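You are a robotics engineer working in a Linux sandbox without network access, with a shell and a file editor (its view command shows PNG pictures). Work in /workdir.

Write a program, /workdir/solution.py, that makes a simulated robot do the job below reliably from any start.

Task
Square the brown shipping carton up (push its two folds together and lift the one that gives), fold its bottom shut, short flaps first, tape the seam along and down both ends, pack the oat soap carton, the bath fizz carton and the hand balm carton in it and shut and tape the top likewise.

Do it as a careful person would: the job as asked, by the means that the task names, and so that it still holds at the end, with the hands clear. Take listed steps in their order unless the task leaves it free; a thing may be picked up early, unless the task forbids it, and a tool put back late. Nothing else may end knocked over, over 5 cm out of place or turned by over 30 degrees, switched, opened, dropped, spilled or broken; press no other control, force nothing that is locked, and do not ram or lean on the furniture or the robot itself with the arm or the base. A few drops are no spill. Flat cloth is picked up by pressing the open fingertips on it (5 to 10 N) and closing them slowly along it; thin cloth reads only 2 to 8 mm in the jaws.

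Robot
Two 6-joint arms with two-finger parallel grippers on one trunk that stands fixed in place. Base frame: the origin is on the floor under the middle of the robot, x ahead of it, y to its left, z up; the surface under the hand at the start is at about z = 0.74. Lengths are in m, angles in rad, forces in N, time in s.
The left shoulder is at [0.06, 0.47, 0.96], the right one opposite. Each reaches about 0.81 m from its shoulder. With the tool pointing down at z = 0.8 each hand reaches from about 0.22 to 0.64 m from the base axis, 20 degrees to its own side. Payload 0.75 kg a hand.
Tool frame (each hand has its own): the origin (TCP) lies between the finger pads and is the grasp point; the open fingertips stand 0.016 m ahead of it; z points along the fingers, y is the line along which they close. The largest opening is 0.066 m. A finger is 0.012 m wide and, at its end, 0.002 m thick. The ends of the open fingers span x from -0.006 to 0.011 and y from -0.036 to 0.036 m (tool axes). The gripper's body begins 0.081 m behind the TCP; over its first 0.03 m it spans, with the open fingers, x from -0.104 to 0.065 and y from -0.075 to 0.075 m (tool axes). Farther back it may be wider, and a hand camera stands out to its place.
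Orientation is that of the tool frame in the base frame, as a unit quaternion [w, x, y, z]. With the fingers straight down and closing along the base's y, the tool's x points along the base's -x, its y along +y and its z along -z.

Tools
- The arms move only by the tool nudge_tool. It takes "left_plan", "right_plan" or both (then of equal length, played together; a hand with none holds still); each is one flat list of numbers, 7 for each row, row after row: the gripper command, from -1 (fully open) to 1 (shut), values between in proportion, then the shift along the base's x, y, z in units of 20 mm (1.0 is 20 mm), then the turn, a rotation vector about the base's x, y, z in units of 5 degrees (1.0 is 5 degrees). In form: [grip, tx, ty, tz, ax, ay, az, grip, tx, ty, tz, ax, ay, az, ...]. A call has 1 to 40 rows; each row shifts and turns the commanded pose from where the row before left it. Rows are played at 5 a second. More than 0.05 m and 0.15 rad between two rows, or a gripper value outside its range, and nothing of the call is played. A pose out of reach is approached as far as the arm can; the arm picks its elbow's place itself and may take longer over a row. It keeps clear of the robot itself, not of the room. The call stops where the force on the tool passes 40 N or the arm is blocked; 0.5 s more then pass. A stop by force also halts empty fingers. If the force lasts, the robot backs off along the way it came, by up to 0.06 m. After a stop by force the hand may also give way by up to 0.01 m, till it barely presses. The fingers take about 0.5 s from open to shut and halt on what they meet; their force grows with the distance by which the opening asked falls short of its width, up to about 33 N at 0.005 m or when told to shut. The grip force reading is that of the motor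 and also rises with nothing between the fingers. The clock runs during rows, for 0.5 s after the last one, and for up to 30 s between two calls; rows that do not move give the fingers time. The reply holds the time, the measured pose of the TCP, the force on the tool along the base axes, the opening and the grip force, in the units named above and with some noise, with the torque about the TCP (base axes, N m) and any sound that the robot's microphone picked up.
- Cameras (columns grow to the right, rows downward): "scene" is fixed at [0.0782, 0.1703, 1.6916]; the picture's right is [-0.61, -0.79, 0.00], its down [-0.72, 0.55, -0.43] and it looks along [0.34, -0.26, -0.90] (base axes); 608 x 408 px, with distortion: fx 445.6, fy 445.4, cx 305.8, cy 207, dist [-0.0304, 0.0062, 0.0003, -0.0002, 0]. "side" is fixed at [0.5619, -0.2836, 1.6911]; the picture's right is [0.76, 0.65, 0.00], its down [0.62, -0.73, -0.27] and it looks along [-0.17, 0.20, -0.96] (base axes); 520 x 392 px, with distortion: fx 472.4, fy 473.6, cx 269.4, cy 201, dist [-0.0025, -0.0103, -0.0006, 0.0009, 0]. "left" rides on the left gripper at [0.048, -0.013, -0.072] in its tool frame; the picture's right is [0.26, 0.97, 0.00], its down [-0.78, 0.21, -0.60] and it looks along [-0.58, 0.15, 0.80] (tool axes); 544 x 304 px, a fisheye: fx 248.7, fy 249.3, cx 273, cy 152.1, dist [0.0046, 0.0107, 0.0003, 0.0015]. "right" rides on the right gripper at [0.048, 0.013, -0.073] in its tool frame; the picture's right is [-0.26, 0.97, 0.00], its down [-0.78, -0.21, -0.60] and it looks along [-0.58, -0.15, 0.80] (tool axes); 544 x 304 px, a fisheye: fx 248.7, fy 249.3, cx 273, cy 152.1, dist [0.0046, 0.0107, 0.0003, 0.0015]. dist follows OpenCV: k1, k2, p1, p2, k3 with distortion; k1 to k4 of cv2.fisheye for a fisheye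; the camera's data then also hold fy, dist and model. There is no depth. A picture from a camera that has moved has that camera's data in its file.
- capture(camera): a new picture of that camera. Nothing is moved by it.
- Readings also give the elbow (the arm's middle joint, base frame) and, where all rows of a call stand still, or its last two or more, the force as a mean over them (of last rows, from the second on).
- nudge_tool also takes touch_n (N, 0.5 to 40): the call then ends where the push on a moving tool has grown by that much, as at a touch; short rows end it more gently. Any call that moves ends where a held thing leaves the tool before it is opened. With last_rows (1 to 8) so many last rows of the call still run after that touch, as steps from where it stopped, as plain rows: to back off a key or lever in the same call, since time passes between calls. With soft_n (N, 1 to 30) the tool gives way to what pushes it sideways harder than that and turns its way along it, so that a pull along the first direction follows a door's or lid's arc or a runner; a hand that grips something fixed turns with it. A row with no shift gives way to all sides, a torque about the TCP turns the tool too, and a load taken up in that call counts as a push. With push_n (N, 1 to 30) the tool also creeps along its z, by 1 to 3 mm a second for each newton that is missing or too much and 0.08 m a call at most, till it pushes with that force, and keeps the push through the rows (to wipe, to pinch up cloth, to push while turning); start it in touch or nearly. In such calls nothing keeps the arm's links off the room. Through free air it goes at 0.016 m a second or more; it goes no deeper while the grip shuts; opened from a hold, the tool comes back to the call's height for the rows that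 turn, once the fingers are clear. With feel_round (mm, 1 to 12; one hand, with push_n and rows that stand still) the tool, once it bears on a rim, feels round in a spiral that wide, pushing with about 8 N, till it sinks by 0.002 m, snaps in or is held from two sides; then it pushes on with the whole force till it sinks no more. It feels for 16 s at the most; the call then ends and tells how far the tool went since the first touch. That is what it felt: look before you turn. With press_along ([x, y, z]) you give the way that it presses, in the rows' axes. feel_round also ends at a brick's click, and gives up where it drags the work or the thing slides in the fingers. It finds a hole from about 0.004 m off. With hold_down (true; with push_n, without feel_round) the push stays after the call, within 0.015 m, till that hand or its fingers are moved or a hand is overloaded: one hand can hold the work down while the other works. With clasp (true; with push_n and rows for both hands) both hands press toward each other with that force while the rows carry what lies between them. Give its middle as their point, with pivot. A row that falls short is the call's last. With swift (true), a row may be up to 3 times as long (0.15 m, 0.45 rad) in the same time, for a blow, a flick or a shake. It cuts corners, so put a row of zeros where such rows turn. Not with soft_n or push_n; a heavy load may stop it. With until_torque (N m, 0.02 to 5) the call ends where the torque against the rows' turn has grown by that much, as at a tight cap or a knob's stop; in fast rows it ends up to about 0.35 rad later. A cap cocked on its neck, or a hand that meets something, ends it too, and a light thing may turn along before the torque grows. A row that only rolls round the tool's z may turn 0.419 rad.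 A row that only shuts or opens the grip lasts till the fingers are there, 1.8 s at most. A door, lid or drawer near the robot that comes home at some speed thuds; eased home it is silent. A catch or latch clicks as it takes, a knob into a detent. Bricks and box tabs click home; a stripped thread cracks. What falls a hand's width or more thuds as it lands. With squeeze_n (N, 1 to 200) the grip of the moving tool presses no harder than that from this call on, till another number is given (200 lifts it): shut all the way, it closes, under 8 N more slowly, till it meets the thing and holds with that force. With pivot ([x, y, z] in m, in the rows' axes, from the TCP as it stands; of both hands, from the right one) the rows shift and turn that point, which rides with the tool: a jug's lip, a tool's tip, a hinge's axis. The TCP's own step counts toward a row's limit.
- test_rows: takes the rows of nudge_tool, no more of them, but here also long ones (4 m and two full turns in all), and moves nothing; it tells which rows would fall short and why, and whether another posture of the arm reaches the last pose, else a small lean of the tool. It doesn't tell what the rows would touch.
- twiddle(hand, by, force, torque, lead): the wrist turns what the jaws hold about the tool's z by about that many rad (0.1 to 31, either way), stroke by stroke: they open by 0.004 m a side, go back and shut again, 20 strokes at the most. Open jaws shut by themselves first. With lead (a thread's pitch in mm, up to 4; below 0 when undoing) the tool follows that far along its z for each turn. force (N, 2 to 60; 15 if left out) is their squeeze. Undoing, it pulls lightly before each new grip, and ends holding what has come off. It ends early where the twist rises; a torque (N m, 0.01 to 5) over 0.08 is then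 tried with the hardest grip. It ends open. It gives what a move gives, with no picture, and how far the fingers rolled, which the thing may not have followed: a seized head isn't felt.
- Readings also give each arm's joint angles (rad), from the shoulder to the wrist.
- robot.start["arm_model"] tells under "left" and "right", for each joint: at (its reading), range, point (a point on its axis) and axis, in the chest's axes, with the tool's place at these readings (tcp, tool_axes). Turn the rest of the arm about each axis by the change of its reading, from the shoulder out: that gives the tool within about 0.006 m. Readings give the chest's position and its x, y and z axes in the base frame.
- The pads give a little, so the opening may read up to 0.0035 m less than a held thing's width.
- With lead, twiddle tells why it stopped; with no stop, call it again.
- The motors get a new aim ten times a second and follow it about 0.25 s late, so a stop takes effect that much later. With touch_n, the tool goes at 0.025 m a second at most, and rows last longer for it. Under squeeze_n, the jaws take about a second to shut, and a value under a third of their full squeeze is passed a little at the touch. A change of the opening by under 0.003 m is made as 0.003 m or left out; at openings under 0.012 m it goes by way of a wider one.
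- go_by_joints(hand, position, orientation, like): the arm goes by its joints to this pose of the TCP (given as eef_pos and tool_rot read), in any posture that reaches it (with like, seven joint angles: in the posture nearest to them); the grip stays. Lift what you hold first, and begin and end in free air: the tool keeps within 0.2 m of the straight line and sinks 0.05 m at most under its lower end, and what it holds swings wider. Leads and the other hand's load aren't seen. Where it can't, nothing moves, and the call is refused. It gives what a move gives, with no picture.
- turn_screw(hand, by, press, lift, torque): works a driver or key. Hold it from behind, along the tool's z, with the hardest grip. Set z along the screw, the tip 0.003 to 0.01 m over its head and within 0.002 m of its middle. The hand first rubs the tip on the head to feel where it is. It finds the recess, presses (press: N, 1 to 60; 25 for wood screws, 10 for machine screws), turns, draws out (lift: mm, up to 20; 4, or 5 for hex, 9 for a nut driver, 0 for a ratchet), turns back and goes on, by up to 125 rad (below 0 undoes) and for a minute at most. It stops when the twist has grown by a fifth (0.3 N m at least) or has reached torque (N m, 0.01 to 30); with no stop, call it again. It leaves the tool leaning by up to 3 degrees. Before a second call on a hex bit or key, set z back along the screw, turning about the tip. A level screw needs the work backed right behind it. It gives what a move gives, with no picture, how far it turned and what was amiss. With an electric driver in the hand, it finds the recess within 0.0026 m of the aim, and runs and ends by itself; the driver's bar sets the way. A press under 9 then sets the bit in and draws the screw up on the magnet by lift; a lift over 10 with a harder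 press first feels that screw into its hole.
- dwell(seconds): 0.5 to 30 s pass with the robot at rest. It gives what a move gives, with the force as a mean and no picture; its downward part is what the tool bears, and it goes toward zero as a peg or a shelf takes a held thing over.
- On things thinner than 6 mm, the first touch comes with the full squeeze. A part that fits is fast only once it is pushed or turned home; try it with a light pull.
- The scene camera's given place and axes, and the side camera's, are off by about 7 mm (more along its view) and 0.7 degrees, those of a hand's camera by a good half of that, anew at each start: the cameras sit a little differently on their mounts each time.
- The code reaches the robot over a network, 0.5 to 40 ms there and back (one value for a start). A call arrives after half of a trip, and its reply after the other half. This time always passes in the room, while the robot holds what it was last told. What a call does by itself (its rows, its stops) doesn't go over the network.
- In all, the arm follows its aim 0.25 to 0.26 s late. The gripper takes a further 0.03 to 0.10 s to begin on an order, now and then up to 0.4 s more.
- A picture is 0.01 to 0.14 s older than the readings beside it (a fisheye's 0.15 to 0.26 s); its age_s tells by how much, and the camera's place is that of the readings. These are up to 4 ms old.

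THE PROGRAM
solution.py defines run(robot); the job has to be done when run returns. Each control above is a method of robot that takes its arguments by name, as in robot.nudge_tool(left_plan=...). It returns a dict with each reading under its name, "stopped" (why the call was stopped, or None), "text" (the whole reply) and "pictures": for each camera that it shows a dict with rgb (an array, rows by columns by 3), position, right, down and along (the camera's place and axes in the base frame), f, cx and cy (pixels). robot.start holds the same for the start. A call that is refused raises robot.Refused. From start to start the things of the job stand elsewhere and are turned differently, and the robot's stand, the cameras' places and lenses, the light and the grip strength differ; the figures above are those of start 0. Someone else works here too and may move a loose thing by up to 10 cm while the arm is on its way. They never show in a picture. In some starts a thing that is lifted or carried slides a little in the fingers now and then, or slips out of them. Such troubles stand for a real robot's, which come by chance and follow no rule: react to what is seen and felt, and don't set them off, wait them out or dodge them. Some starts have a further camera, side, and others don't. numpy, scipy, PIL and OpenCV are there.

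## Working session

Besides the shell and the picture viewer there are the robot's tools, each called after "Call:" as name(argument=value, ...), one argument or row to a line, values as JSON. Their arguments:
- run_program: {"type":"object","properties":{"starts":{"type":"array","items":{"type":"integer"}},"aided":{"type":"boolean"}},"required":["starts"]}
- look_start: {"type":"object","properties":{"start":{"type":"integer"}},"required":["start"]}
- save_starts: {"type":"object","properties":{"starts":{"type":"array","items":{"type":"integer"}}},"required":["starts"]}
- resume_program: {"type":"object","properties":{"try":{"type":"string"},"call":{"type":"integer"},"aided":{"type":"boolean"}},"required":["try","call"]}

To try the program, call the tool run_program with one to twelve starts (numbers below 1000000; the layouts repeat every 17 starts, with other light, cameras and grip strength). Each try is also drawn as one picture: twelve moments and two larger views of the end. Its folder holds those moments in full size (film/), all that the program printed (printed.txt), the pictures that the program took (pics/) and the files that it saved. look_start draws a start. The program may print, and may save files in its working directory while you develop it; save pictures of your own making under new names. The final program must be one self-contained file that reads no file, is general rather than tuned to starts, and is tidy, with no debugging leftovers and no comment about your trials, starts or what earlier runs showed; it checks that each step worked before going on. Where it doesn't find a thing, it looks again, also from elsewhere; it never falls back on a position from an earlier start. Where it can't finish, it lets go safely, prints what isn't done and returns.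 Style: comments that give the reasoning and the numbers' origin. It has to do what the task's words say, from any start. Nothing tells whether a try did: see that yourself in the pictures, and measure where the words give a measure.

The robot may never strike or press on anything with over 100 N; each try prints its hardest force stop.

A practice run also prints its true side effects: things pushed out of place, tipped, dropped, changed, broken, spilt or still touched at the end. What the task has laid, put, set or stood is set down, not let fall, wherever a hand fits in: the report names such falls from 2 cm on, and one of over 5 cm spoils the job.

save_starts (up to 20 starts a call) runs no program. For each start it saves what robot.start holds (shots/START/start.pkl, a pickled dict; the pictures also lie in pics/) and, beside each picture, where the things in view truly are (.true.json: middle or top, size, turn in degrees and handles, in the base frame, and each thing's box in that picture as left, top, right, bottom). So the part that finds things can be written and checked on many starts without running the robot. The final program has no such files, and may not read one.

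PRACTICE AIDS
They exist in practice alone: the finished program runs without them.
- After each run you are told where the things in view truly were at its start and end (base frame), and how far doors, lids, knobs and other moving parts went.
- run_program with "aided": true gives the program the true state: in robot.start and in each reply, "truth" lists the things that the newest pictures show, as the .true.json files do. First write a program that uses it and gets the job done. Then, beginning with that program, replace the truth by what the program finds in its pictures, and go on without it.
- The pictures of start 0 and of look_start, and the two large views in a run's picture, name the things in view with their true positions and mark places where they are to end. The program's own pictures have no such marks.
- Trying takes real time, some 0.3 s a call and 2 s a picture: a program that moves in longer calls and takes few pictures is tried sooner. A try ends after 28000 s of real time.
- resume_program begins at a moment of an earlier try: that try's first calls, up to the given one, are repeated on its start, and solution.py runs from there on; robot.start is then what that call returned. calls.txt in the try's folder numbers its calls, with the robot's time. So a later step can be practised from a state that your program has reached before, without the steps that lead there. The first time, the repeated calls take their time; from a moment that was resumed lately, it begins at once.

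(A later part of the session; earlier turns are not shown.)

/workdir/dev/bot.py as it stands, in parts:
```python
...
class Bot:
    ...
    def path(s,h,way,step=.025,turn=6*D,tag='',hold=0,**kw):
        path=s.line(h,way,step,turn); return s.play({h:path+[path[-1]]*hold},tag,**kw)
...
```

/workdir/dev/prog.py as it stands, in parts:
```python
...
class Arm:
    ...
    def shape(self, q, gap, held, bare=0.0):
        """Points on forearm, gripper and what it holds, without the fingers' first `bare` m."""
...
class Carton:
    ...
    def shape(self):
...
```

View /workdir/runs/101_start146/film.png

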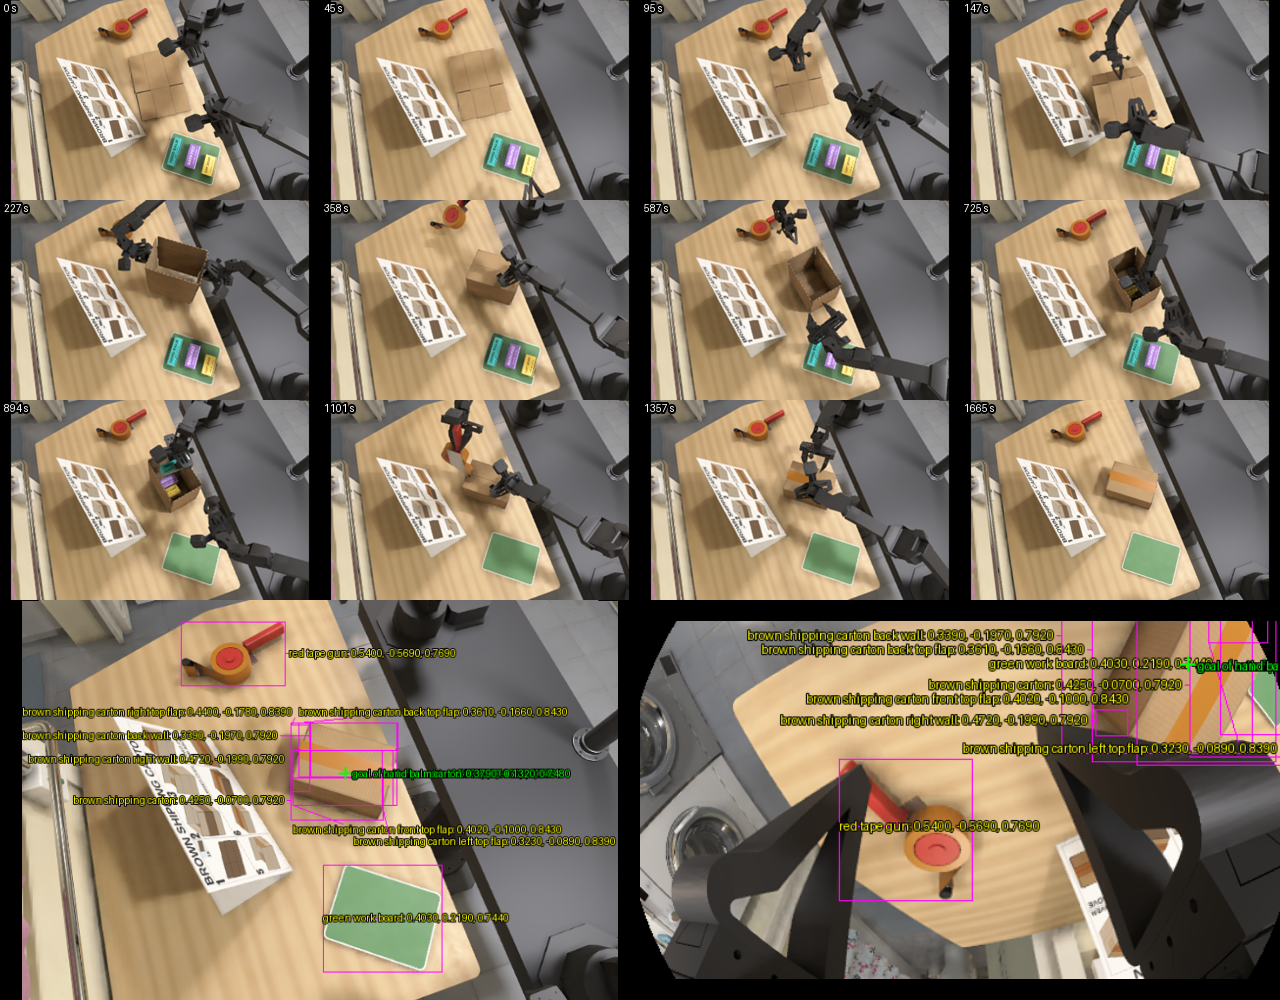

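```bash
cd /workdir && ls runs/101_start146 runs/101_start146/film; ls runs/101_start146/pics | wc -l; cat dev/ld.py; cat runs/101_start146/printed.txt; head -30 runs/101_start146/calls.txt
```

```text
runs/101_start146:
calls.txt
film
film.png
pics
printed.txt
solution.py

runs/101_start146/film:
00_0s.png
01_45s.png
02_95s.png
03_147s.png
04_227s.png
05_358s.png
06_587s.png
07_725s.png
08_894s.png
09_1101s.png
10_1357s.png
11_1665s.png
368
import sys,os; sys.path.insert(0,'/workdir/dev'); os.makedirs('/tmp/dry',exist_ok=True); os.chdir('/tmp/dry')
from hooks import *
import glob
def rundirs(r): return sorted(glob.glob(f'/workdir/runs/{r}*'))
def last(): return sorted(glob.glob('/workdir/runs/*'),key=os.path.getmtime)[-1]
def load(d,name='survey'): return modern(pickle.load(open(f'{d}/mark_{name}.pk','rb'))[0])
def views_of(d,lo=0,hi=9999): return [pickle.load(open(p,'rb')) for p in sorted(glob.glob(d+'/v0*.pkl')) if lo<=int(p.split('/')[-1][1:5])<=hi]
def truth_of(views): return {k:t for v in views for k,t in v.truth.items()}
def sheet(ims,cols,scale=1,name='/workdir/v/m.png'):
    ims=[cv2.resize(i,None,fx=scale,fy=scale,interpolation=cv2.INTER_AREA if scale<1 else cv2.INTER_CUBIC) for i in ims]
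    H=max(i.shape[0] for i in ims);W=max(i.shape[1] for i in ims)
    ims=[cv2.copyMakeBorder(i,0,H-i.shape[0],0,W-i.shape[1],0) for i in ims]
    while len(ims)%cols: ims.append(np.zeros_like(ims[0]))
    cv2.imwrite(name,np.vstack([np.hstack(ims[i:i+cols]) for i in range(0,len(ims),cols)]))
def bgr(v,label=None):
    im=v.rgb[...,::-1].copy()
    if label is not None: cv2.putText(im,str(label),(4,16),0,.55,(0,255,255),1)
    return im
def survey_data():
    for d in rundirs('042')+rundirs('043'):
        rig,views,P=load(d)
        for v in views: v.develop()
        yield d.split('start')[-1],rig,views,P,truth_of(views)
def fr(t): return Frame(vec(*t['centre']),Rz(t['yaw']*DEG))
def draw(v,shape,scale=1.5,im=None,col=(0,0,255),behind=()):
    if im is None: im=cv2.resize(v.rgb[...,::-1],None,fx=scale,fy=scale,interpolation=cv2.INTER_CUBIC)
    P=points_on(shape,*stations(shape,.005))[0]
    P=P[~hidden(v.eye.p,P,np.array([*shape,*behind]))&(v.eye.local(P)[:,2]>.02)]
    for u in v.pixels(P): cv2.circle(im,tuple(int(round(c*16)) for c in (u+.5)*scale-.5),12,col,-1,cv2.LINE_AA,4)
    return im
def why(cell,needs,site):
    o=[]
    for n_,way in enumerate(needs.ways):
        arm=way.arm; e,style,b=cell.judge(way,site); aims=[a.within(site,*style) for a in way.aims]
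        room,b=arm.best_bend(aims); q=np.array([arm.solve(a.tip,a.R,b) for a in aims])-arm.errors[:6]
        m=np.minimum(q-LOWEST,HIGHEST-q); m[:,4]=np.minimum(m[:,4],abs(q[:,4])); k,j=np.unravel_index(m.argmin(),m.shape)
        w=[(room/10/DEG,f'{arm.name[0]}{n_}.{k}q{j+1}')]
        for k,a in enumerate(aims):
            P=arm.shape(arm.solve(a.tip,a.R,b),a.gap,way.held,bare=.03)
            if way.load[1]: w.append((arm.reserve(arm.solve(a.tip,a.R,b),way.load)/.8,f'r{n_}.{k}-stall'))
            w+=[(clearance(P,B)/.015,f'{arm.name[0]}{n_}.{k}-{n[:5]}') for n,B in cell.things.items() if n not in way.touches]
        o.append(min(w))
    o+=[(clearance(site.world(needs.swept),B)/.015,f'C-{n[:5]}') for n,B in cell.things.items() if n not in ('carton','table')]
    return ' '.join(f'{n}:{e:.1f}' for e,n in sorted(o)[:3] if e<1) or 'ok'
def fs(F): return f'({F.p[0]*1e3:.0f} {F.p[1]*1e3:.0f} {F.yaw/DEG:.0f})'
def plan_view(cell,extra=(),name='/workdir/v/m.png',ret=False):
    im=np.full((600,900,3),255,np.uint8); px=lambda p:(int(350-p[1]*700),int(600-p[0]*700))
    for n,B in cell.things.items():
        if n=='table': continue
        for b in B:
            for p in b.skin(.01):
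                if p[2]>.735: cv2.circle(im,px(p),0,(0,0,0) if p[2]<.77 else(190,190,190),-1)
    for P,col in extra:
        for p in P: cv2.circle(im,px(p),1,col,-1)
    if ret: return im
    cv2.imwrite(name,im)
Trouble while packing the oat soap carton: the oat soap carton slipped out of the right hand
The tape does not cover the seam and both ends.
Trouble while closing its top: a long flap is not down
The tape does not cover the seam and both ends.
The carton is packed and taped shut.
1 1.2 s go_by_joints
2 2.4 s go_by_joints
3 3.6 s go_by_joints
4 4.8 s go_by_joints
5 5.5 s go_by_joints
6 6.9 s go_by_joints
7 8.2 s go_by_joints
8 9.4 s nudge_tool
9 9.4 s capture
10 10.8 s go_by_joints
11 12.0 s nudge_tool
12 12.0 s capture
13 14.2 s go_by_joints
14 15.3 s nudge_tool
15 15.3 s capture
16 16.7 s go_by_joints
17 17.8 s nudge_tool
18 17.8 s capture
19 19.4 s go_by_joints
20 21.1 s go_by_joints
21 22.2 s nudge_tool
22 22.2 s capture
23 23.6 s go_by_joints
24 24.7 s nudge_tool
25 24.7 s capture
26 26.8 s go_by_joints
27 27.9 s nudge_tool
28 27.9 s capture
29 29.1 s go_by_joints
30 30.3 s go_by_joints
```

```bash
cd /workdir && ls runs/101_start146/pics | tail -24; grep -n capture runs/101_start146/calls.txt | tail -12; cat src/55_cell.py
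```

```text
923_left.json
923_left.png
927_right.json
927_right.png
933_left.json
933_left.png
935_right.json
935_right.png
947_left.json
947_left.png
951_right.json
951_right.png
957_left.json
957_left.png
959_right.json
959_right.png
970_left.json
970_left.png
974_right.json
974_right.png
981_left.json
981_left.png
983_right.json
983_right.png
1020:1020 1476.6 s capture
1023:1023 1479.2 s capture
1027:1027 1484.0 s capture
1032:1032 1490.8 s capture
1043:1043 1511.2 s capture
1048:1048 1523.8 s capture
1098:1098 1640.5 s capture
1102:1102 1644.8 s capture
1106:1106 1649.5 s capture
1109:1109 1652.1 s capture
1112:1112 1654.6 s capture
1116:1116 1659.2 s capture
# ======================================================================================
# Knowing where the things are, and choosing where to work
# ======================================================================================

@dataclass(frozen=True)
class Way:
    """The aims that a hand will pass, in the frame of its work. It may take any style among
    the `swivels` and `spins` (see `Aim.within`), and come close to the things it `touches`."""

    arm: Arm
    aims: list
    swivels: tuple = (0,)
    spins: tuple = (0,)
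    touches: tuple = ("carton",)
    held: np.ndarray = None  # what it will then carry, as in `Arm`
    load: tuple = NO_LOAD


@dataclass(frozen=True)
class Needs:
    """What a step needs of the carton's site: ways for the hands, and room for `swept` points.
    The search for a site begins at the `usual` one, which follows from the arms' reach."""

    ways: list
    swept: np.ndarray
    usual: Frame = None


class Cell(Rig):
    """The rig, together with what it knows of the things."""

    def __init__(self, robot):
        super().__init__(robot)
        self.carton = self.gun = None
        self.home = None     # where the gun belongs, from when it is picked up until it is back
        self.hanging = None  # how the gun sits in the right hand (see `gun_grip`)
        self.strips = Counter()  # how many strips of tape were begun, by the carton's posture
        self.sealed, self.packed = [], []  # the postures in which tape was seen to hold; the goods inside

    def note_carton(self, carton):
        self.carton, self.things["carton"] = carton, carton.blocks()

    def note_gun(self, frame):
        self.gun, self.things["tape gun"] = frame, gun_blocks(frame)

    def judge(self, way, site, enough=1.0, floor=-np.inf):
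        """The best style for a way at a site: its ease, the style, and the wrist's bend.

        An ease of 1 means 10 degrees short of every joint's end, 15 mm clear of all things, and
        0.8 N m to spare. The search ends at `enough`, and spends no time on what is under `floor`.
        """
        arm, blocks, best = way.arm, self.blocks(*way.touches), (floor, None, None)
        for style in itertools.product(way.swivels, way.spins):
            aims = [aim.within(site, *style) for aim in way.aims]
            room, bend = arm.best_bend(aims)
            ease = room / (10 * DEG)
            for aim in aims:
                if ease > best[0]:
                    q = arm.solve(aim.tip, aim.R, bend)
                    ease = min(ease, clearance(arm.shape(q, aim.gap, way.held, bare=0.03), blocks) / 0.015,
                               arm.reserve(q, way.load) / 0.8 if way.load[1] else ease)
            if ease > best[0]:
                best = ease, style, bend
            if ease >= enough:
                break
        return best

    def ease(self, needs, site, floor=-np.inf):
        """The least ease among the ways and the swept room of `needs`, up to 1."""
        least = min(1, clearance(site.world(needs.swept), self.blocks("table", "carton")) / 0.015)
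        for way in needs.ways:
            if least > floor:
                least = min(least, self.judge(way, site, least, floor)[0])
        return least

    def look(self, arm, target, distance=0.34, unlike=(), side=Z, cone=1.2):
        """A picture of `target` from a free place near the hand, but away from earlier views.

        The place lies toward `side`, give or take `cone` as much sideways. A hand that holds
        something down stays where it is.
        """
        if arm.busy:
            return [View(self, arm)]

        def cost(aim):
            eye = Frame(aim.tip, aim.R)(*MOUNT[arm.name].p)
            novelty = min([0.15] + [length(eye - view.eye.p) for view in unlike])
            return np.abs(arm.solve(aim.tip, aim.R) - arm.q) @ SWING - 8 * novelty

        neighbour = self.other(arm).cloud()
        gap = WIDEST if arm.held is None else arm.aim.gap
        aims = [looking(arm, target + distance * unit(side + cone * self.random.uniform(-1, 1, 3) * (1, 1, 0)), target,
                        self.random.uniform(-100, 100)).but(gap=gap) for _ in range(400)]
        for aim in sorted(aims, key=cost):
            q = arm.solve(aim.tip, aim.R)
            if arm.comfortable(q):
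                points, sight = arm.shape(q, gap, arm.held), np.linspace(aim.tip, target, 8)
                if clearance(points, self.blocks()) > 0.04 and neighbour.query([*points, *sight])[0].min() > 0.05:
                    route = self.route(arm, aim, 1, attempts=40)
                    if route:
                        self.follow(arm, route, gap)
                        return [View(self, arm)]
        return []


def identify(cell, views, points):
    """Find every thing in the calibrated views, and level the calibration on their heights."""
    carton, found, height = find_carton(views, Carton(on_table(0.4, -0.15, -90 * DEG)), 0.22, 66 * DEG)
    goods = {name: find_good(views, name, vec(0.45, 0.1), 0.4, TABLE + BOARD[2]) for name in GOODS}
    gun = find_gun(views, vec(0.45, -0.5), 0.4)
    missing = [name for name, thing in {"flat carton": found > 0.55, "tape gun": gun, **goods}.items() if not thing]
    if missing:
        raise Trouble("cannot find the " + " and the ".join(missing))
    level = np.mean([height, gun.p[2] - TABLE - GUN_HEIGHT]
                    + [good.frame.p[2] - good.half[2] - TABLE - BOARD[2] for good in goods.values()])
    for arm in cell.arms:
        arm.errors[14] -= level
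        arm.aim = arm.aim.shifted(-level * Z)
    for view in views:
        view.place()
    cell.note_carton(carton)
    cell.note_gun(on_table(*gun.p[:2], gun.yaw, GUN_HEIGHT))
    cell.things.update({name: [good] for name, good in goods.items()})
    cell.things["board"] = [find_board(views, goods.values())]
    cell.things["leaflet"] = [find_leaflet(points - level * Z, cell.random)]


def take_stock(cell):
    """Calibrate the arms and find the things; what is missed is looked for from other places."""
    # Until they are found: room for low things anywhere, and for tall ones at the back.
    cell.things["unknown"] = [Block((0.15, -0.8, 0.7), (1, 0.6, 0.86)), Block((0.55, -0.6, 0.7), (1, 0.2, 1.01))]
    cell.park(*cell.arms)
    views = survey(cell, scatter=0.03 if cell.left.errors.any() else 0.0)
    identify(cell, views, calibrate(cell, views))
    del cell.things["unknown"]


def bottom_confirmed(cell, carton, views):
    """Whether tape shows where this carton would have its bottom. If need be, views of its ends are added."""
    for arm in cell.arms:
        if tape_seen(views, carton.bottom).sum() < 3:
            views += cell.look(arm, carton.bottom(arm.side * END, 0, -0.02), 0.28, views, carton.frame.R @ vec(arm.side, 0, 1), 0.5)
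    return tape_seen(views, carton.bottom).sum() >= 3


def locate(cell, *expected):
    """Find the carton, in one of the expected states, with both hands' cameras from ever more places."""
    # Once the bottom is shut, the outlines do not tell it from the top; its tape does.
    views, by_tape = [], cell.sealed and len({state.posture for state in expected}) > 1
    for reach in 0.06, 0.12, 0.2:
        for arm in cell.arms:
            views += cell.look(arm, expected[0].outline().mean(0), unlike=views)
        if len(views) > 2 or len(expected) == 1:
            for carton, found, _ in sorted((find_carton(views, state, reach) for state in expected), key=lambda result: -result[1]):
                # Hands and tape hide edges. In the end fewer will do, if they bear out the place that was expected.
                enough = 0.45 if reach == 0.2 and apart(carton.frame, expected[0].frame) < 0.015 else 0.55
                if found > enough and (not by_tape or bottom_confirmed(cell, carton, views)):
                    return cell.note_carton(carton)
    raise Trouble("cannot find the carton")


def apart(first, second):
    """About how far a carton's ends move between two frames."""
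    return length(first.p - second.p) + HALF_LENGTH * abs(wrapped(first.yaw - second.yaw))


def between(first, second, part):
    return on_table(*(first.p + part * (second.p - first.p))[:2], first.yaw + part * wrapped(second.yaw - first.yaw))


class Stance:
    """Hands that have gone to the first aims of their ways, and now work in the site's frame."""

    def __init__(self, cell, site, *ways):
        self.cell, self.site, self.styles, self.swept, goals = cell, site, {}, [], {}
        for way in ways:
            ease, style, bend = cell.judge(way, site, enough=1.2)
            if ease <= 0:
                raise Trouble("the hands have no room there")
            aims = [aim.within(site, *style) for aim in way.aims]
            self.styles[way.arm], goals[way.arm] = style, (aims[0], bend)
            self.swept += [way.arm.shape(way.arm.solve(aim.tip, aim.R, bend), aim.gap, way.held) for aim in aims]
        cell.travel({**self.hindrances(), **goals})

    def hindrances(self):
        """Where to send a free hand that has no part in the work but is in its way."""
        return {arm: parked(arm) for arm in self.cell.arms if arm not in self.styles and not arm.busy
                and arm.cloud().query(np.vstack(self.swept), distance_upper_bound=0.06)[0].min() < 0.05}

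    def move(self, ways, **options):
        return self.cell.move({arm: [aim.within(self.site, *self.styles[arm]) for aim in listed(way)]
                               for arm, way in ways.items()}, **options)

    def tip(self, arm):
        return self.site.local(arm.tip)


def stand_by(cell, *ways):
    """Take a stance at the carton and look once more: someone may have moved it meanwhile.

    From so near, the views can confirm its place, but are too narrow to find a new one.
    """
    stance = Stance(cell, cell.carton.frame, *ways)
    views = [View(cell, arm) for arm in stance.styles if arm.held is None]
    views = views or cell.look(cell.left, cell.carton.outline().mean(0), 0.38)
    cell.travel(stance.hindrances())
    carton, found, *_ = fit_carton(views, cell.carton, 0.003)
    if found > 0.42 and apart(stance.site, carton.frame) < 0.007:
        if len(views) > 1:
            cell.note_carton(carton)
            stance.site = carton.frame
        return stance
    locate(cell, cell.carton)
    if apart(stance.site, cell.carton.frame) > 0.015:
        raise Trouble("the carton was not where it had been seen")
    return Stance(cell, cell.carton.frame, *ways)


def still_there(view, frame, shape, name):
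    """A thing's frame, refined by a last view from near by; trouble if it has been moved."""
    def frame_at(*numbers):
        return frame @ Frame(vec(*numbers[:3]), Rz(numbers[3]))

    numbers, found, _ = fit(lambda *n: frame_at(*n).world(shape), np.zeros(4), (0.003, 0.003, 0.001, DEG), tones([view]), (12, 8, 5, 3))
    if found < 0.4 or length(numbers[:3]) > 0.007:
        raise Trouble(f"the {name} was not where it had been seen")
    return frame_at(*numbers)
```

```bash
cd /workdir && cat > dev/ends.py <<'EOF'
import sys,glob,os,cv2,numpy as np
def sheet(ims,cols,name):
    H=max(i.shape[0] for i in ims);W=max(i.shape[1] for i in ims)
    ims=[cv2.copyMakeBorder(i,0,H-i.shape[0],0,W-i.shape[1],0) for i in ims]
    while len(ims)%cols: ims.append(np.zeros_like(ims[0]))
    cv2.imwrite(name,np.vstack([np.hstack(ims[i:i+cols]) for i in range(0,len(ims),cols)]))
run=sys.argv[1]; starts=sys.argv[2:]
ims=[]
for s in starts:
    d=glob.glob(f'/workdir/runs/{run}_start{s}')[0]
    ps=sorted(glob.glob(d+'/pics/*.png'),key=lambda p:int(os.path.basename(p).split('_')[0]))
    for cam in 'left','right':
        p=[p for p in ps if p.endswith(cam+'.png')][-1]
        im=cv2.imread(p); im=cv2.resize(im,None,fx=.85,fy=.85,interpolation=cv2.INTER_AREA)
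        cv2.putText(im,f'{s} {os.path.basename(p)}',(4,16),0,.55,(0,255,255),1); ims.append(im)
sheet(ims,4,'/workdir/v/m.png')
EOF
python3 dev/ends.py 101 142 143 144 145 146 147 148 149 150 151 152 153
```

```text
(no output)
```

View /workdir/v/m.png

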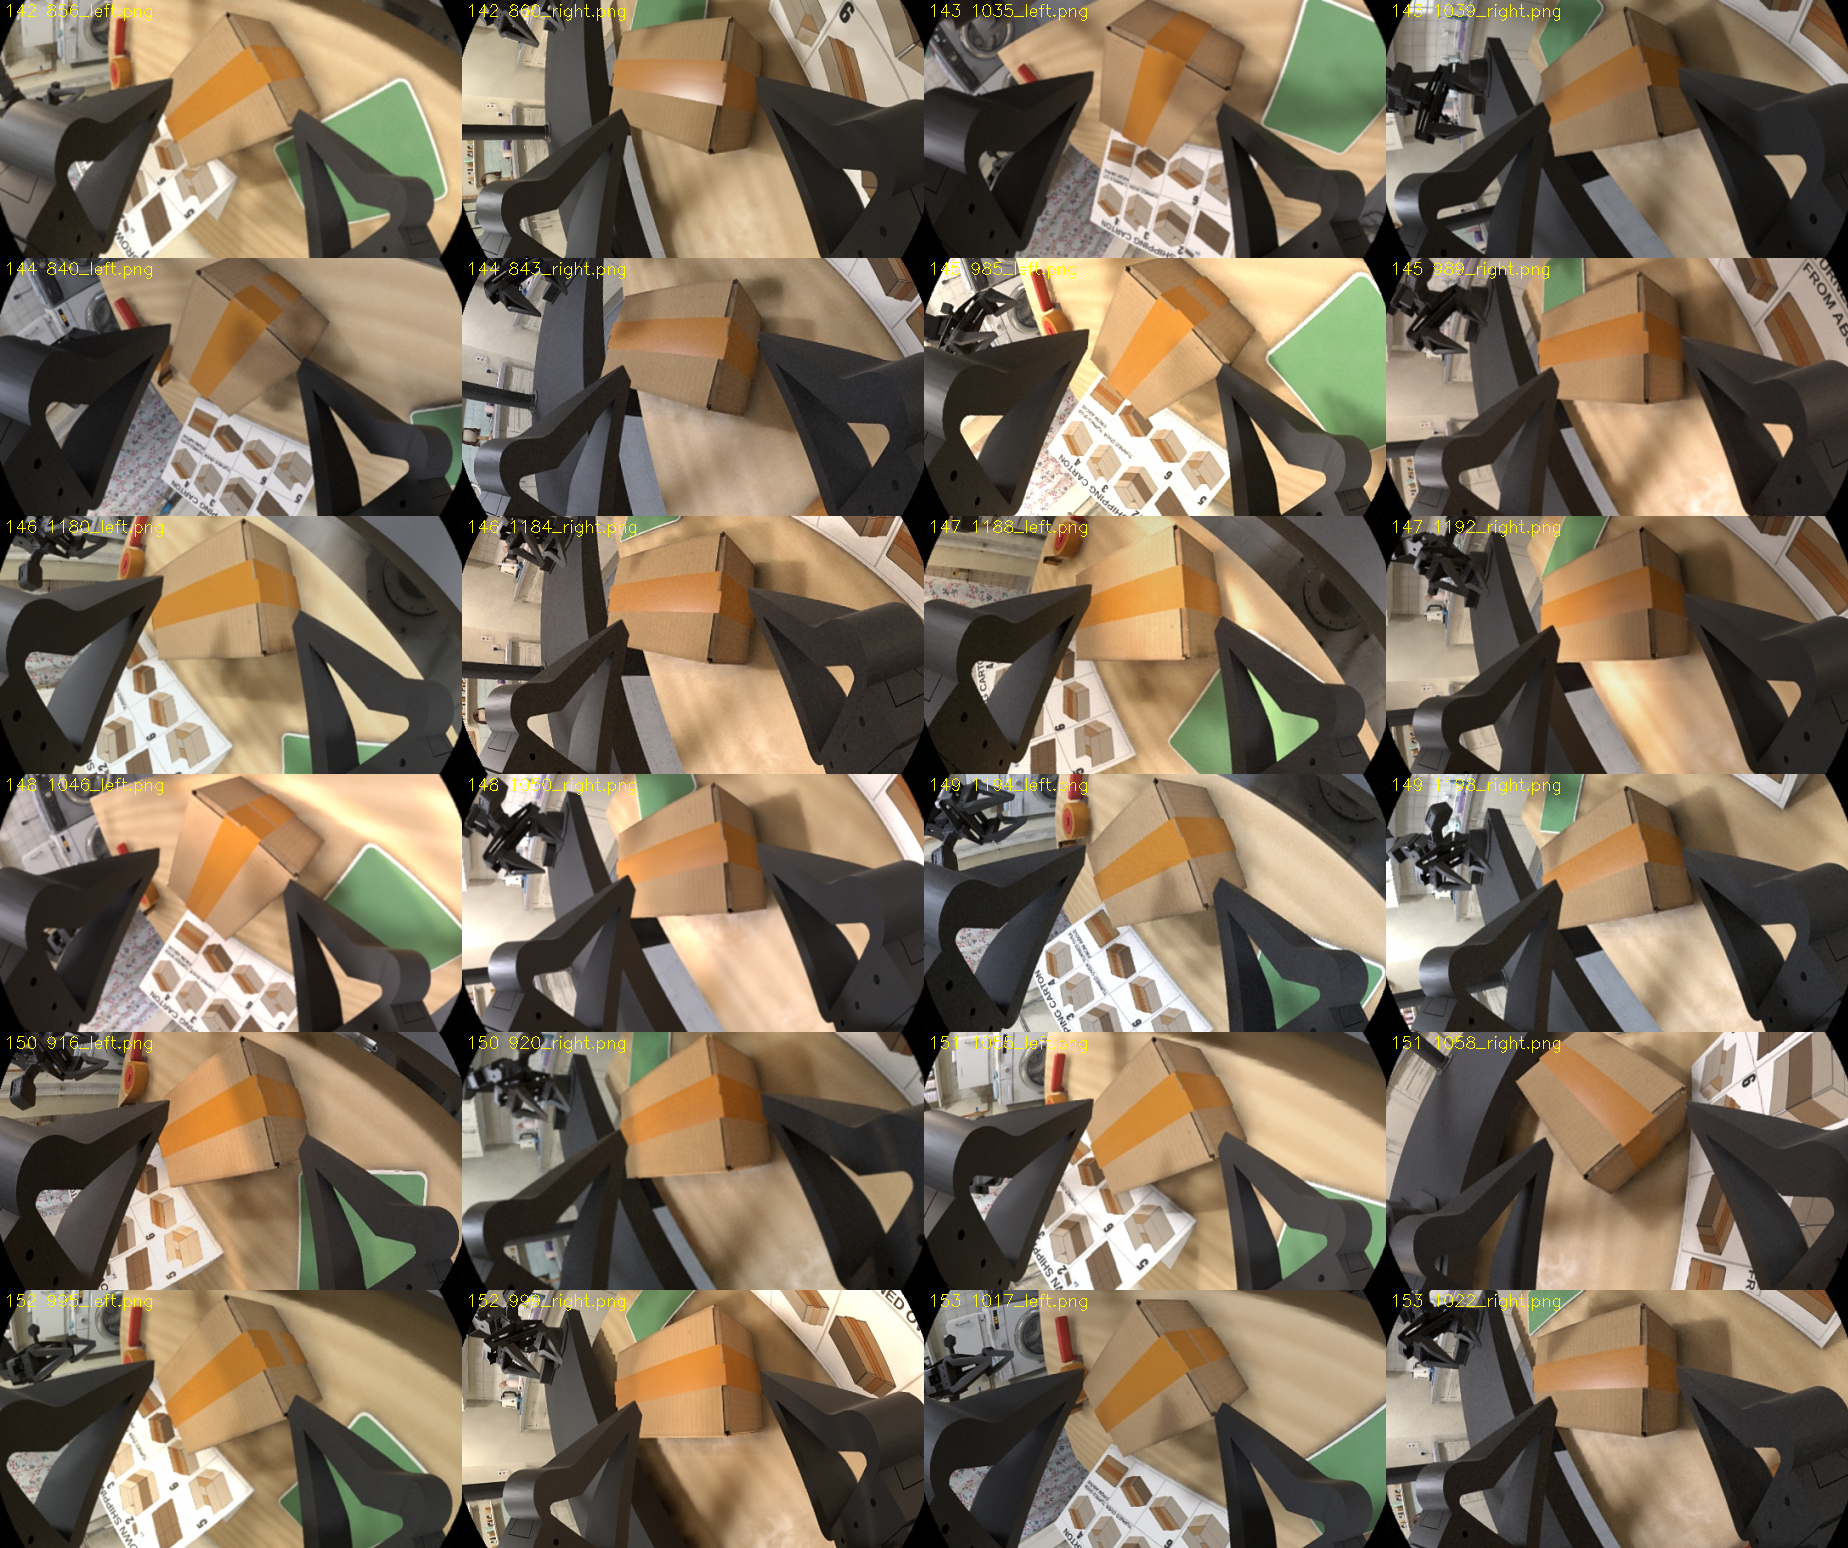

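View /workdir/runs/101_start147/film.png

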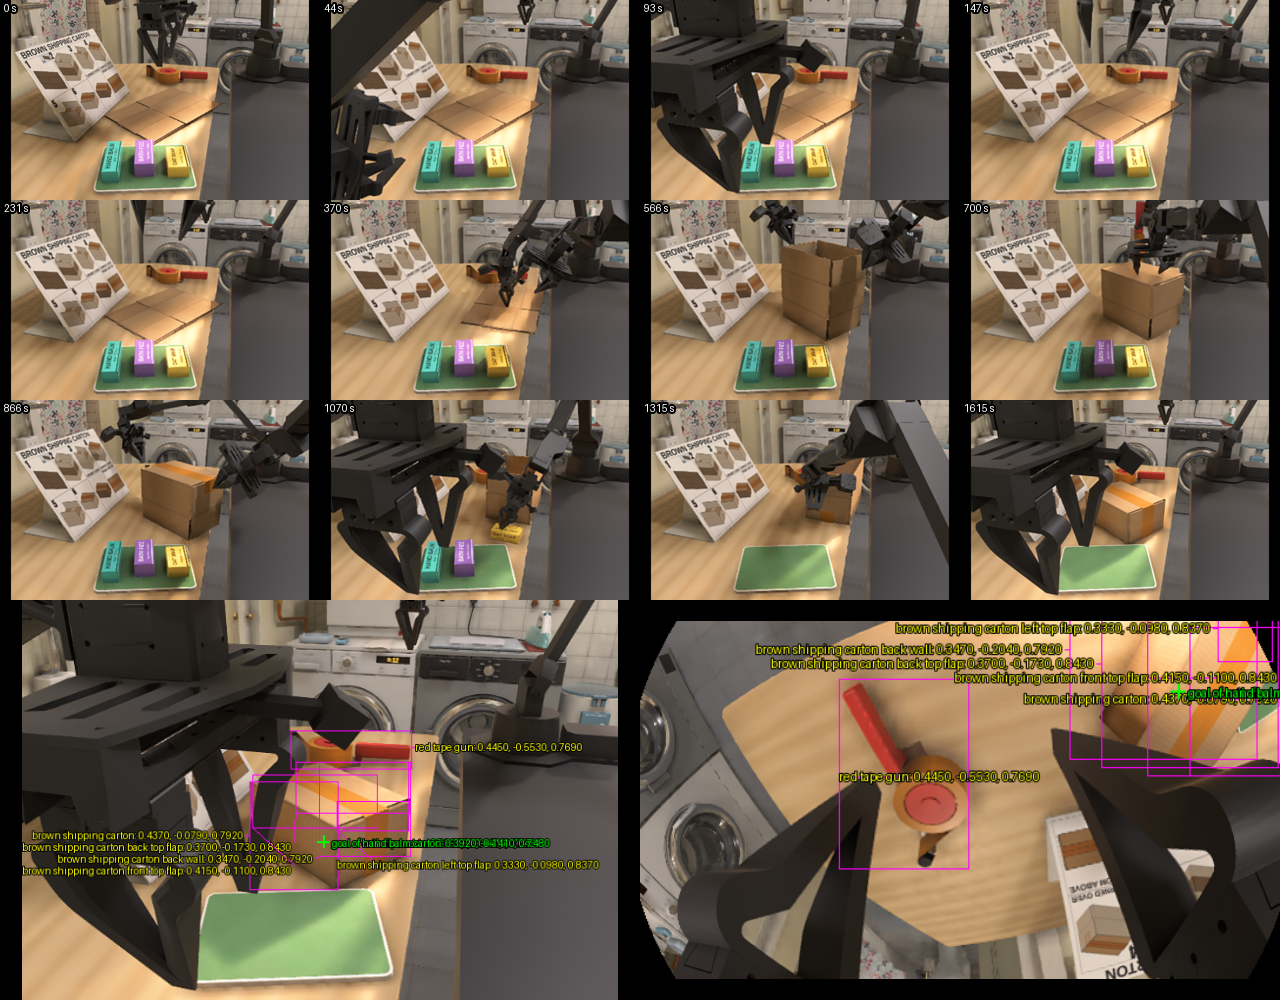

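```bash
cd /workdir && cat src/50_things.py
```

```text
# ======================================================================================
# The things on the table. Their sizes were measured in calibrated pictures.
# ======================================================================================

# The carton's frame lies on the table under its middle: u (x) runs along its length, away
# from the left arm, and v (y) across it. Sizes are between the middles of the walls.
HALF_LENGTH, HALF_WIDTH, DEPTH, FLAP, CARD = 0.112, 0.077, 0.101, 0.076, 0.0035
UNDER = 0.004        # the short flaps hinge this much lower, to go under the long ones
RIGHT_FOLD = 0.26    # u of the flat carton's far fold; its near one is at -END
END = HALF_LENGTH + CARD / 2  # u of an end wall's outer face
# Flap angles from upright, inward: the short ones at -u and +u, the long ones at -v and +v.
OPEN, TUCKED, SHUT = DEG * vec(0, 0, 0, 0), DEG * vec(90, 90, 0, 0), DEG * vec(90, 90, 90, 90)
FALLEN = "bottom near", "bottom far"  # on its side, with its taped bottom toward -v or +v


def flat_shape():
    """The border of the upper layer: a short and a long wall, with slots between their flaps."""
    half = 0.001 * vec((-113, 0, 6), (-113, 50, 6), (-109, 50, 6), (-109, 123.5, 6), (38, 123.5, 11),
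                       (38, 51, 11), (42, 51, 12), (42, 126.5, 12), (256, 126.5, 12), (256, 50, 12),
                       (260, 50, 12), (260, 0, 12))
    return np.vstack([border(half), border(half * (1, -1, 1))])


def tube_shape(upper, lower):
    """The squared carton about its middle, with the flaps at both ends folded as given.
    A crease that was never folded does not show, so there the flap is part of its wall."""
    plates = []
    for side in -1, 1:
        for long, out, along, half in ((0, side * X, Y, HALF_LENGTH), (1, side * Y, X, HALF_WIDTH)):
            width, rise = HALF_LENGTH + HALF_WIDTH - half, DEPTH / 2 - UNDER * (1 - long)
            corner, ends = half * out - width * along, []
            for up, angles in (Z, upper), (-Z, lower):
                angle = angles[2 * long + (side > 0)]
                ends.append((rise if angle else rise + FLAP) * up)
                if angle:
                    plates.append(plate(corner + rise * up + 0.002 * along, (2 * width - 0.004) * along,
                                        FLAP * (np.cos(angle) * up - np.sin(angle) * out)))
            plates.append(plate(corner + ends[1], 2 * width * along, ends[0] - ends[1]))
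    return np.array(plates)


@dataclass(frozen=True)
class Carton:
    """Where the carton is and how far the work on it has got."""

    frame: Frame
    posture: str = "flat"  # then "lying" (squared), "bottom up" and "upright"; or one of FALLEN
    flaps: np.ndarray = field(default_factory=OPEN.copy)  # those at its upper end
    skew: float = 0.0      # how far its end walls, going up or toward +v, lean toward +u
    taped: bool = False    # at its upper end, so that no flap shows

    def but(self, **changes):
        return replace(self, **changes)

    @property
    def lies(self):
        return self.posture in ("lying", *FALLEN)

    @property
    def rim(self):
        """Height of the upper long flaps' hinges; bottom up, it stands on its top flaps."""
        return DEPTH + (FLAP if self.posture == "bottom up" else CARD)

    @property
    def mouth(self):
        return self.frame @ Frame(self.rim * Z, np.eye(3))

    @property
    def bottom(self):
        """The frame of its bottom, once that is shut; z points outward."""
        v, z, turn = {"bottom up": (0, self.rim, 0), "upright": (0, CARD, 180), "bottom near": (-DEPTH / 2, HALF_WIDTH, 90),
                      "bottom far": (DEPTH / 2, HALF_WIDTH, -90)}[self.posture]
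        return self.frame @ Frame(vec(0, v, z), Rx(turn * DEG))

    def shape(self):
        if self.posture == "flat":
            return flat_shape()
        leaning = np.array([X, Rz(-self.skew) @ Y, Z])
        if self.taped:
            size = vec(2 * END, 2 * HALF_WIDTH + CARD, self.rim + CARD / 2)
            return cuboid(size, size * Z / 2) @ leaning
        shape = tube_shape(SHUT if self.posture == "bottom near" else self.flaps,
                           SHUT if self.posture in ("bottom far", "upright") else OPEN)
        if self.lies:
            return (shape + HALF_WIDTH * Y) @ leaning @ Rx(90 * DEG).T + CARD / 2 * Z
        return shape @ leaning + (self.rim - DEPTH / 2) * Z

    def outline(self):
        """Points along all its edges."""
        shape = self.frame.world(self.shape())
        return points_on(shape, *stations(shape, 0.02))[0]

    def blocks(self):
        corners = self.shape().reshape(-1, 3)
        return [Block(corners.min(0) - CARD / 2, corners.max(0) + CARD / 2, self.frame)]


def fit_carton(views, guess, spread):
    """The carton as the views show it, the share of its edges found, the doubt about its place,
    and its height error. `spread` is how far off the guess may be."""
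    def carton_at(x, y, yaw, height, skew, *flaps):
        return guess.but(frame=on_table(x, y, yaw, height), skew=skew, flaps=flaps * np.sign(guess.flaps))

    def shape_at(*numbers):
        carton = carton_at(*numbers)
        return carton.frame.world(carton.shape())

    (x, y, yaw, height, *angles), found, doubt = fit(
        shape_at, (*guess.frame.p[:2], guess.frame.yaw, 0, guess.skew, *guess.flaps),
        (spread, spread, 5 * spread, 0.003, 10 * spread, *[6 * DEG] * 4), tones(views), (16, 12, 8, 5, 3, 2.5))
    return carton_at(x, y, yaw, 0, *angles), found, doubt[:2].max(), height


def find_carton(views, expected, reach=0.12, turn=36 * DEG):
    """The carton near where it is expected, the share of its edges found, and its height error."""
    yaws = expected.frame.yaw + np.arange(-turn, turn + DEG, 3 * DEG)
    carton, found, doubt, height = max((fit_carton(views, expected.but(frame=on_table(*place)), 0.01) for place
                                        in likely_places(expected.shape(), views, expected.frame.p, reach, yaws)),
                                       key=lambda result: result[1])
    # One face alone can fit well and still leave the place open.
    return carton, found * (doubt < 0.0015), height


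def tape_seen(views, end):
    """For spots along the seam of that end of the carton, and 30 mm down both end walls: whether
    any view shows stuck tape there. It is a deeper orange than the card on either side of it."""
    def shows(view, spot, normal):
        across = end.world(spot + np.outer((-0.008, 0, 0.008, -0.05, -0.042, 0.042, 0.05), Y))
        (warmth,), (valid,) = view.read(view.warmth, view.pixels(across)[None])
        return (unit(view.eye.p - across[1]) @ end.R @ normal > 0.15 and valid[:3].all() and valid[3:].any()
                and np.median(warmth[:3]) - np.median(warmth[3:][valid[3:]]) > 0.2)

    spots = [(vec(side * END, 0, -down), side * X) for side in (-1, 1) for down in (0.01, 0.02, 0.03)]
    spots += [(vec(u, 0, CARD / 2), Z) for u in np.linspace(-0.1, 0.1, 11)]
    return np.array([any(shows(view, *spot) for view in views) for spot in spots])


# The goods: name, colour of the pack, size. They lie on a board 8 mm thick.
GOODS = {"oat soap carton": ("yellow", vec(0.086, 0.052, 0.032)),
         "bath fizz carton": ("purple", vec(0.104, 0.048, 0.040)),
         "hand balm carton": ("teal", vec(0.128, 0.038, 0.034))}
BOARD = vec(0.18, 0.24, 0.008)


def find_good(views, name, near, reach, floor=TABLE, behind=()):
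    """A pack as a block with its long side along x, or None. It may have tipped on its side."""
    colour, size = GOODS[name]
    images, results = painted(views, colour), []
    for patch in patches(images, near, reach, floor + 0.02)[:2]:
        middle = patch.mean(0)
        along = np.linalg.svd(patch - middle, full_matrices=False)[2][0]
        for sides, turn in itertools.product((size, size[[0, 2, 1]]), (0, 35 * DEG, -35 * DEG)):
            def shape_at(*numbers):
                return on_table(*numbers).world(cuboid(sides))

            spread = (0.02, 0.02, 20 * DEG, 0.004)
            guess = (*middle[:2], np.arctan2(along[1], along[0]) + turn, floor - TABLE + sides[2] / 2)
            numbers, outline, _ = fit(shape_at, guess, spread, images, (20, 12, 8, 5, 3), behind)
            numbers, edges, _ = fit(shape_at, numbers, spread, tones(views), (3, 2.5), behind)
            if outline > 0.3 and edges > 0.5:
                results.append((outline + edges, Block(-sides / 2, sides / 2, on_table(*numbers))))
            if outline + edges > 1.3:
                break
    return max(results, key=lambda result: result[0])[1] if results else None


def find_board(views, goods):
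    """The board under the goods, which lie in a row across it."""
    middle = np.mean([good.frame.p for good in goods], 0)
    shape = plate(BOARD * (-0.5, -0.5, 1), BOARD * X, BOARD * Y)[None]
    cover = np.vstack([good.frame.world(cuboid(2 * good.half)) for good in goods])
    fits = [fit(lambda *numbers: on_table(*numbers).world(shape), place, (0.01, 0.01, 3 * DEG), tones(views),
                (8, 5, 3), cover) for place in likely_places(shape, views, middle, 0.06, np.arange(0, 180, 4) * DEG, 2)]
    return Block(BOARD * (-0.5, -0.5, 0), BOARD * (0.5, 0.5, 1), on_table(*max(fits, key=lambda r: r[1])[0]))


# The tape gun's frame: origin in the middle of its roller, x toward its nose, y toward the
# roll, z along the roller. It lies on its side, with z up.
ROLLER, ROLL = 0.012, vec(-0.1048, 0.0593, 0)
HANDLE, HANDLE_SIZE = vec(-0.2283, 0.0308, 0), vec(0.127, 0.019, 0.0275)
GUN_HEIGHT, GUN_WEIGHT, GUN_MIDDLE = 0.028, 4.5, vec(-0.115, 0.045, 0)
ROLL_RIMS = np.vstack([ring(0.054, ROLL + 0.026 * Z), ring(0.054, ROLL - 0.024 * Z)])
GUN_SHAPE = np.vstack([ring(0.054, ROLL + 0.026 * Z), ring(0.0365, ROLL + 0.0275 * Z), cuboid(HANDLE_SIZE, HANDLE)])
SIDE_PLATE = border(0.001 * vec(*((x, y, -28) for x, y in ((-179, 15), (-179, 71), (-71, 71), (8, 0), (-1, -10), (-40, 0), (-179, 15)))))
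# How it can come to rest: on its side plate; after a fall also on the roll's face, or on edge,
# on the roll's rim and the handle's tail. For each, its turn, its handle's height, and what shows.
GUN_RESTS = ((np.eye(3), GUN_HEIGHT, GUN_SHAPE),
             (Ry(-3.5 * DEG) @ Rx(np.pi), 0.021, np.vstack([cuboid(HANDLE_SIZE, HANDLE), SIDE_PLATE, ROLL_RIMS[25:35]])),
             (Ry(-22 * DEG) @ Rx(-np.pi / 2), 0.033, np.vstack([cuboid(HANDLE_SIZE, HANDLE), SIDE_PLATE[3:], ROLL_RIMS[np.r_[12:23, 36:47]]])))


def gun_blocks(frame):
    return [Block(ROLL - (0.052, 0.052, 0.028), ROLL + (0.052, 0.052, 0.029), frame),
            Block(vec(-0.175, -0.002, -0.028), vec(-0.05, 0.06, -0.022), frame),  # side plate
            Block(vec(-0.05, -0.012, -0.028), vec(0.012, 0.03, 0.027), frame),    # tape, roller and blade
            Block(HANDLE - HANDLE_SIZE / 2, HANDLE + HANDLE_SIZE / 2, frame)]


def fit_gun(views, guess, shape):
    """The share of the gun's edges that the views show near a guessed frame, and its frame.

    The round roll fits at any turn, and one edge of the handle can be taken for the other,
    8 degrees away. So the first fit is tried again at that turn to either side.
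    """
    def frame_at(*numbers):
        return Frame(guess(*ROLL) + numbers[:3], Rz(numbers[3])) @ Frame(-guess.R @ ROLL, guess.R)

    def fitted(numbers, spread, reaches):
        return fit(lambda *n: frame_at(*n).world(shape), numbers, (spread, spread, 0.003, 7 * spread), tones(views), reaches)

    first = fitted(np.zeros(4), 0.018, (16, 12, 8, 5))[0]
    numbers, found, _ = max((fitted(first + (0, 0, 0, turn * DEG), 0.008, (8, 5, 3, 2.5)) for turn in (0, -8, 8)),
                            key=lambda result: result[1])
    return found, frame_at(*numbers)


def find_gun(views, near, reach, rests=GUN_RESTS[:1]):
    """The frame of the gun as it lies, or None. The first guess comes from the red handle: from
    its front end, since its tail is often hidden."""
    results = []
    for patch in patches(painted(views, "red"), near, reach, TABLE + 0.045)[:3]:
        middle = patch.mean(0)
        _, extent, (along, *_) = np.linalg.svd(patch - middle, full_matrices=False)
        for ahead, (R, height, shape) in itertools.product((along, -along), rests) if extent[0] > 1.5 * extent[1] else ():
            x, y, _ = middle + (((patch - middle) @ ahead).max() - HANDLE_SIZE[0] / 2) * ahead
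            found, frame = fit_gun(views, on_table(x, y, np.arctan2(ahead[1], ahead[0]), height) @ Frame(-R @ HANDLE, R), shape)
            if found > 0.55 and patches(painted(views, "orange"), frame(*ROLL), 0.04, frame(*ROLL)[2] + 0.017):
                results.append((found, frame))
    return max(results, key=lambda result: result[0])[1] if results else None


def find_leaflet(points, random):
    """The instruction sheet that leans behind the work: the steep plane with the most features."""
    points = points[(np.abs(points - (0.75, -0.2, TABLE + 0.15)) < (0.3, 0.45, 0.13)).all(1)]
    trios = points[random.integers(len(points), size=(400, 3))]
    normals = unit(np.cross(trios[:, 1] - trios[:, 0], trios[:, 2] - trios[:, 0]) + 1e-12)
    near = np.abs(normals @ points.T - (normals * trios[:, 0]).sum(1)[:, None]) < 0.004
    face = points[near[np.argmax(near.sum(1) * (np.abs(normals[:, 2]) < 0.8))]]
    back = np.linalg.svd(face - face.mean(0), full_matrices=False)[2][2]
    frame = Frame(face.mean(0), axes_from(back * np.sign(back[0]), Z))
    low, high = np.percentile(frame.local(face), (0.5, 99.5), axis=0)
    return Block(vec(low[0] - 0.05, low[1] - 0.025, -0.002), vec(high[0] + 0.03, high[1] + 0.025, 0.1), frame)
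```

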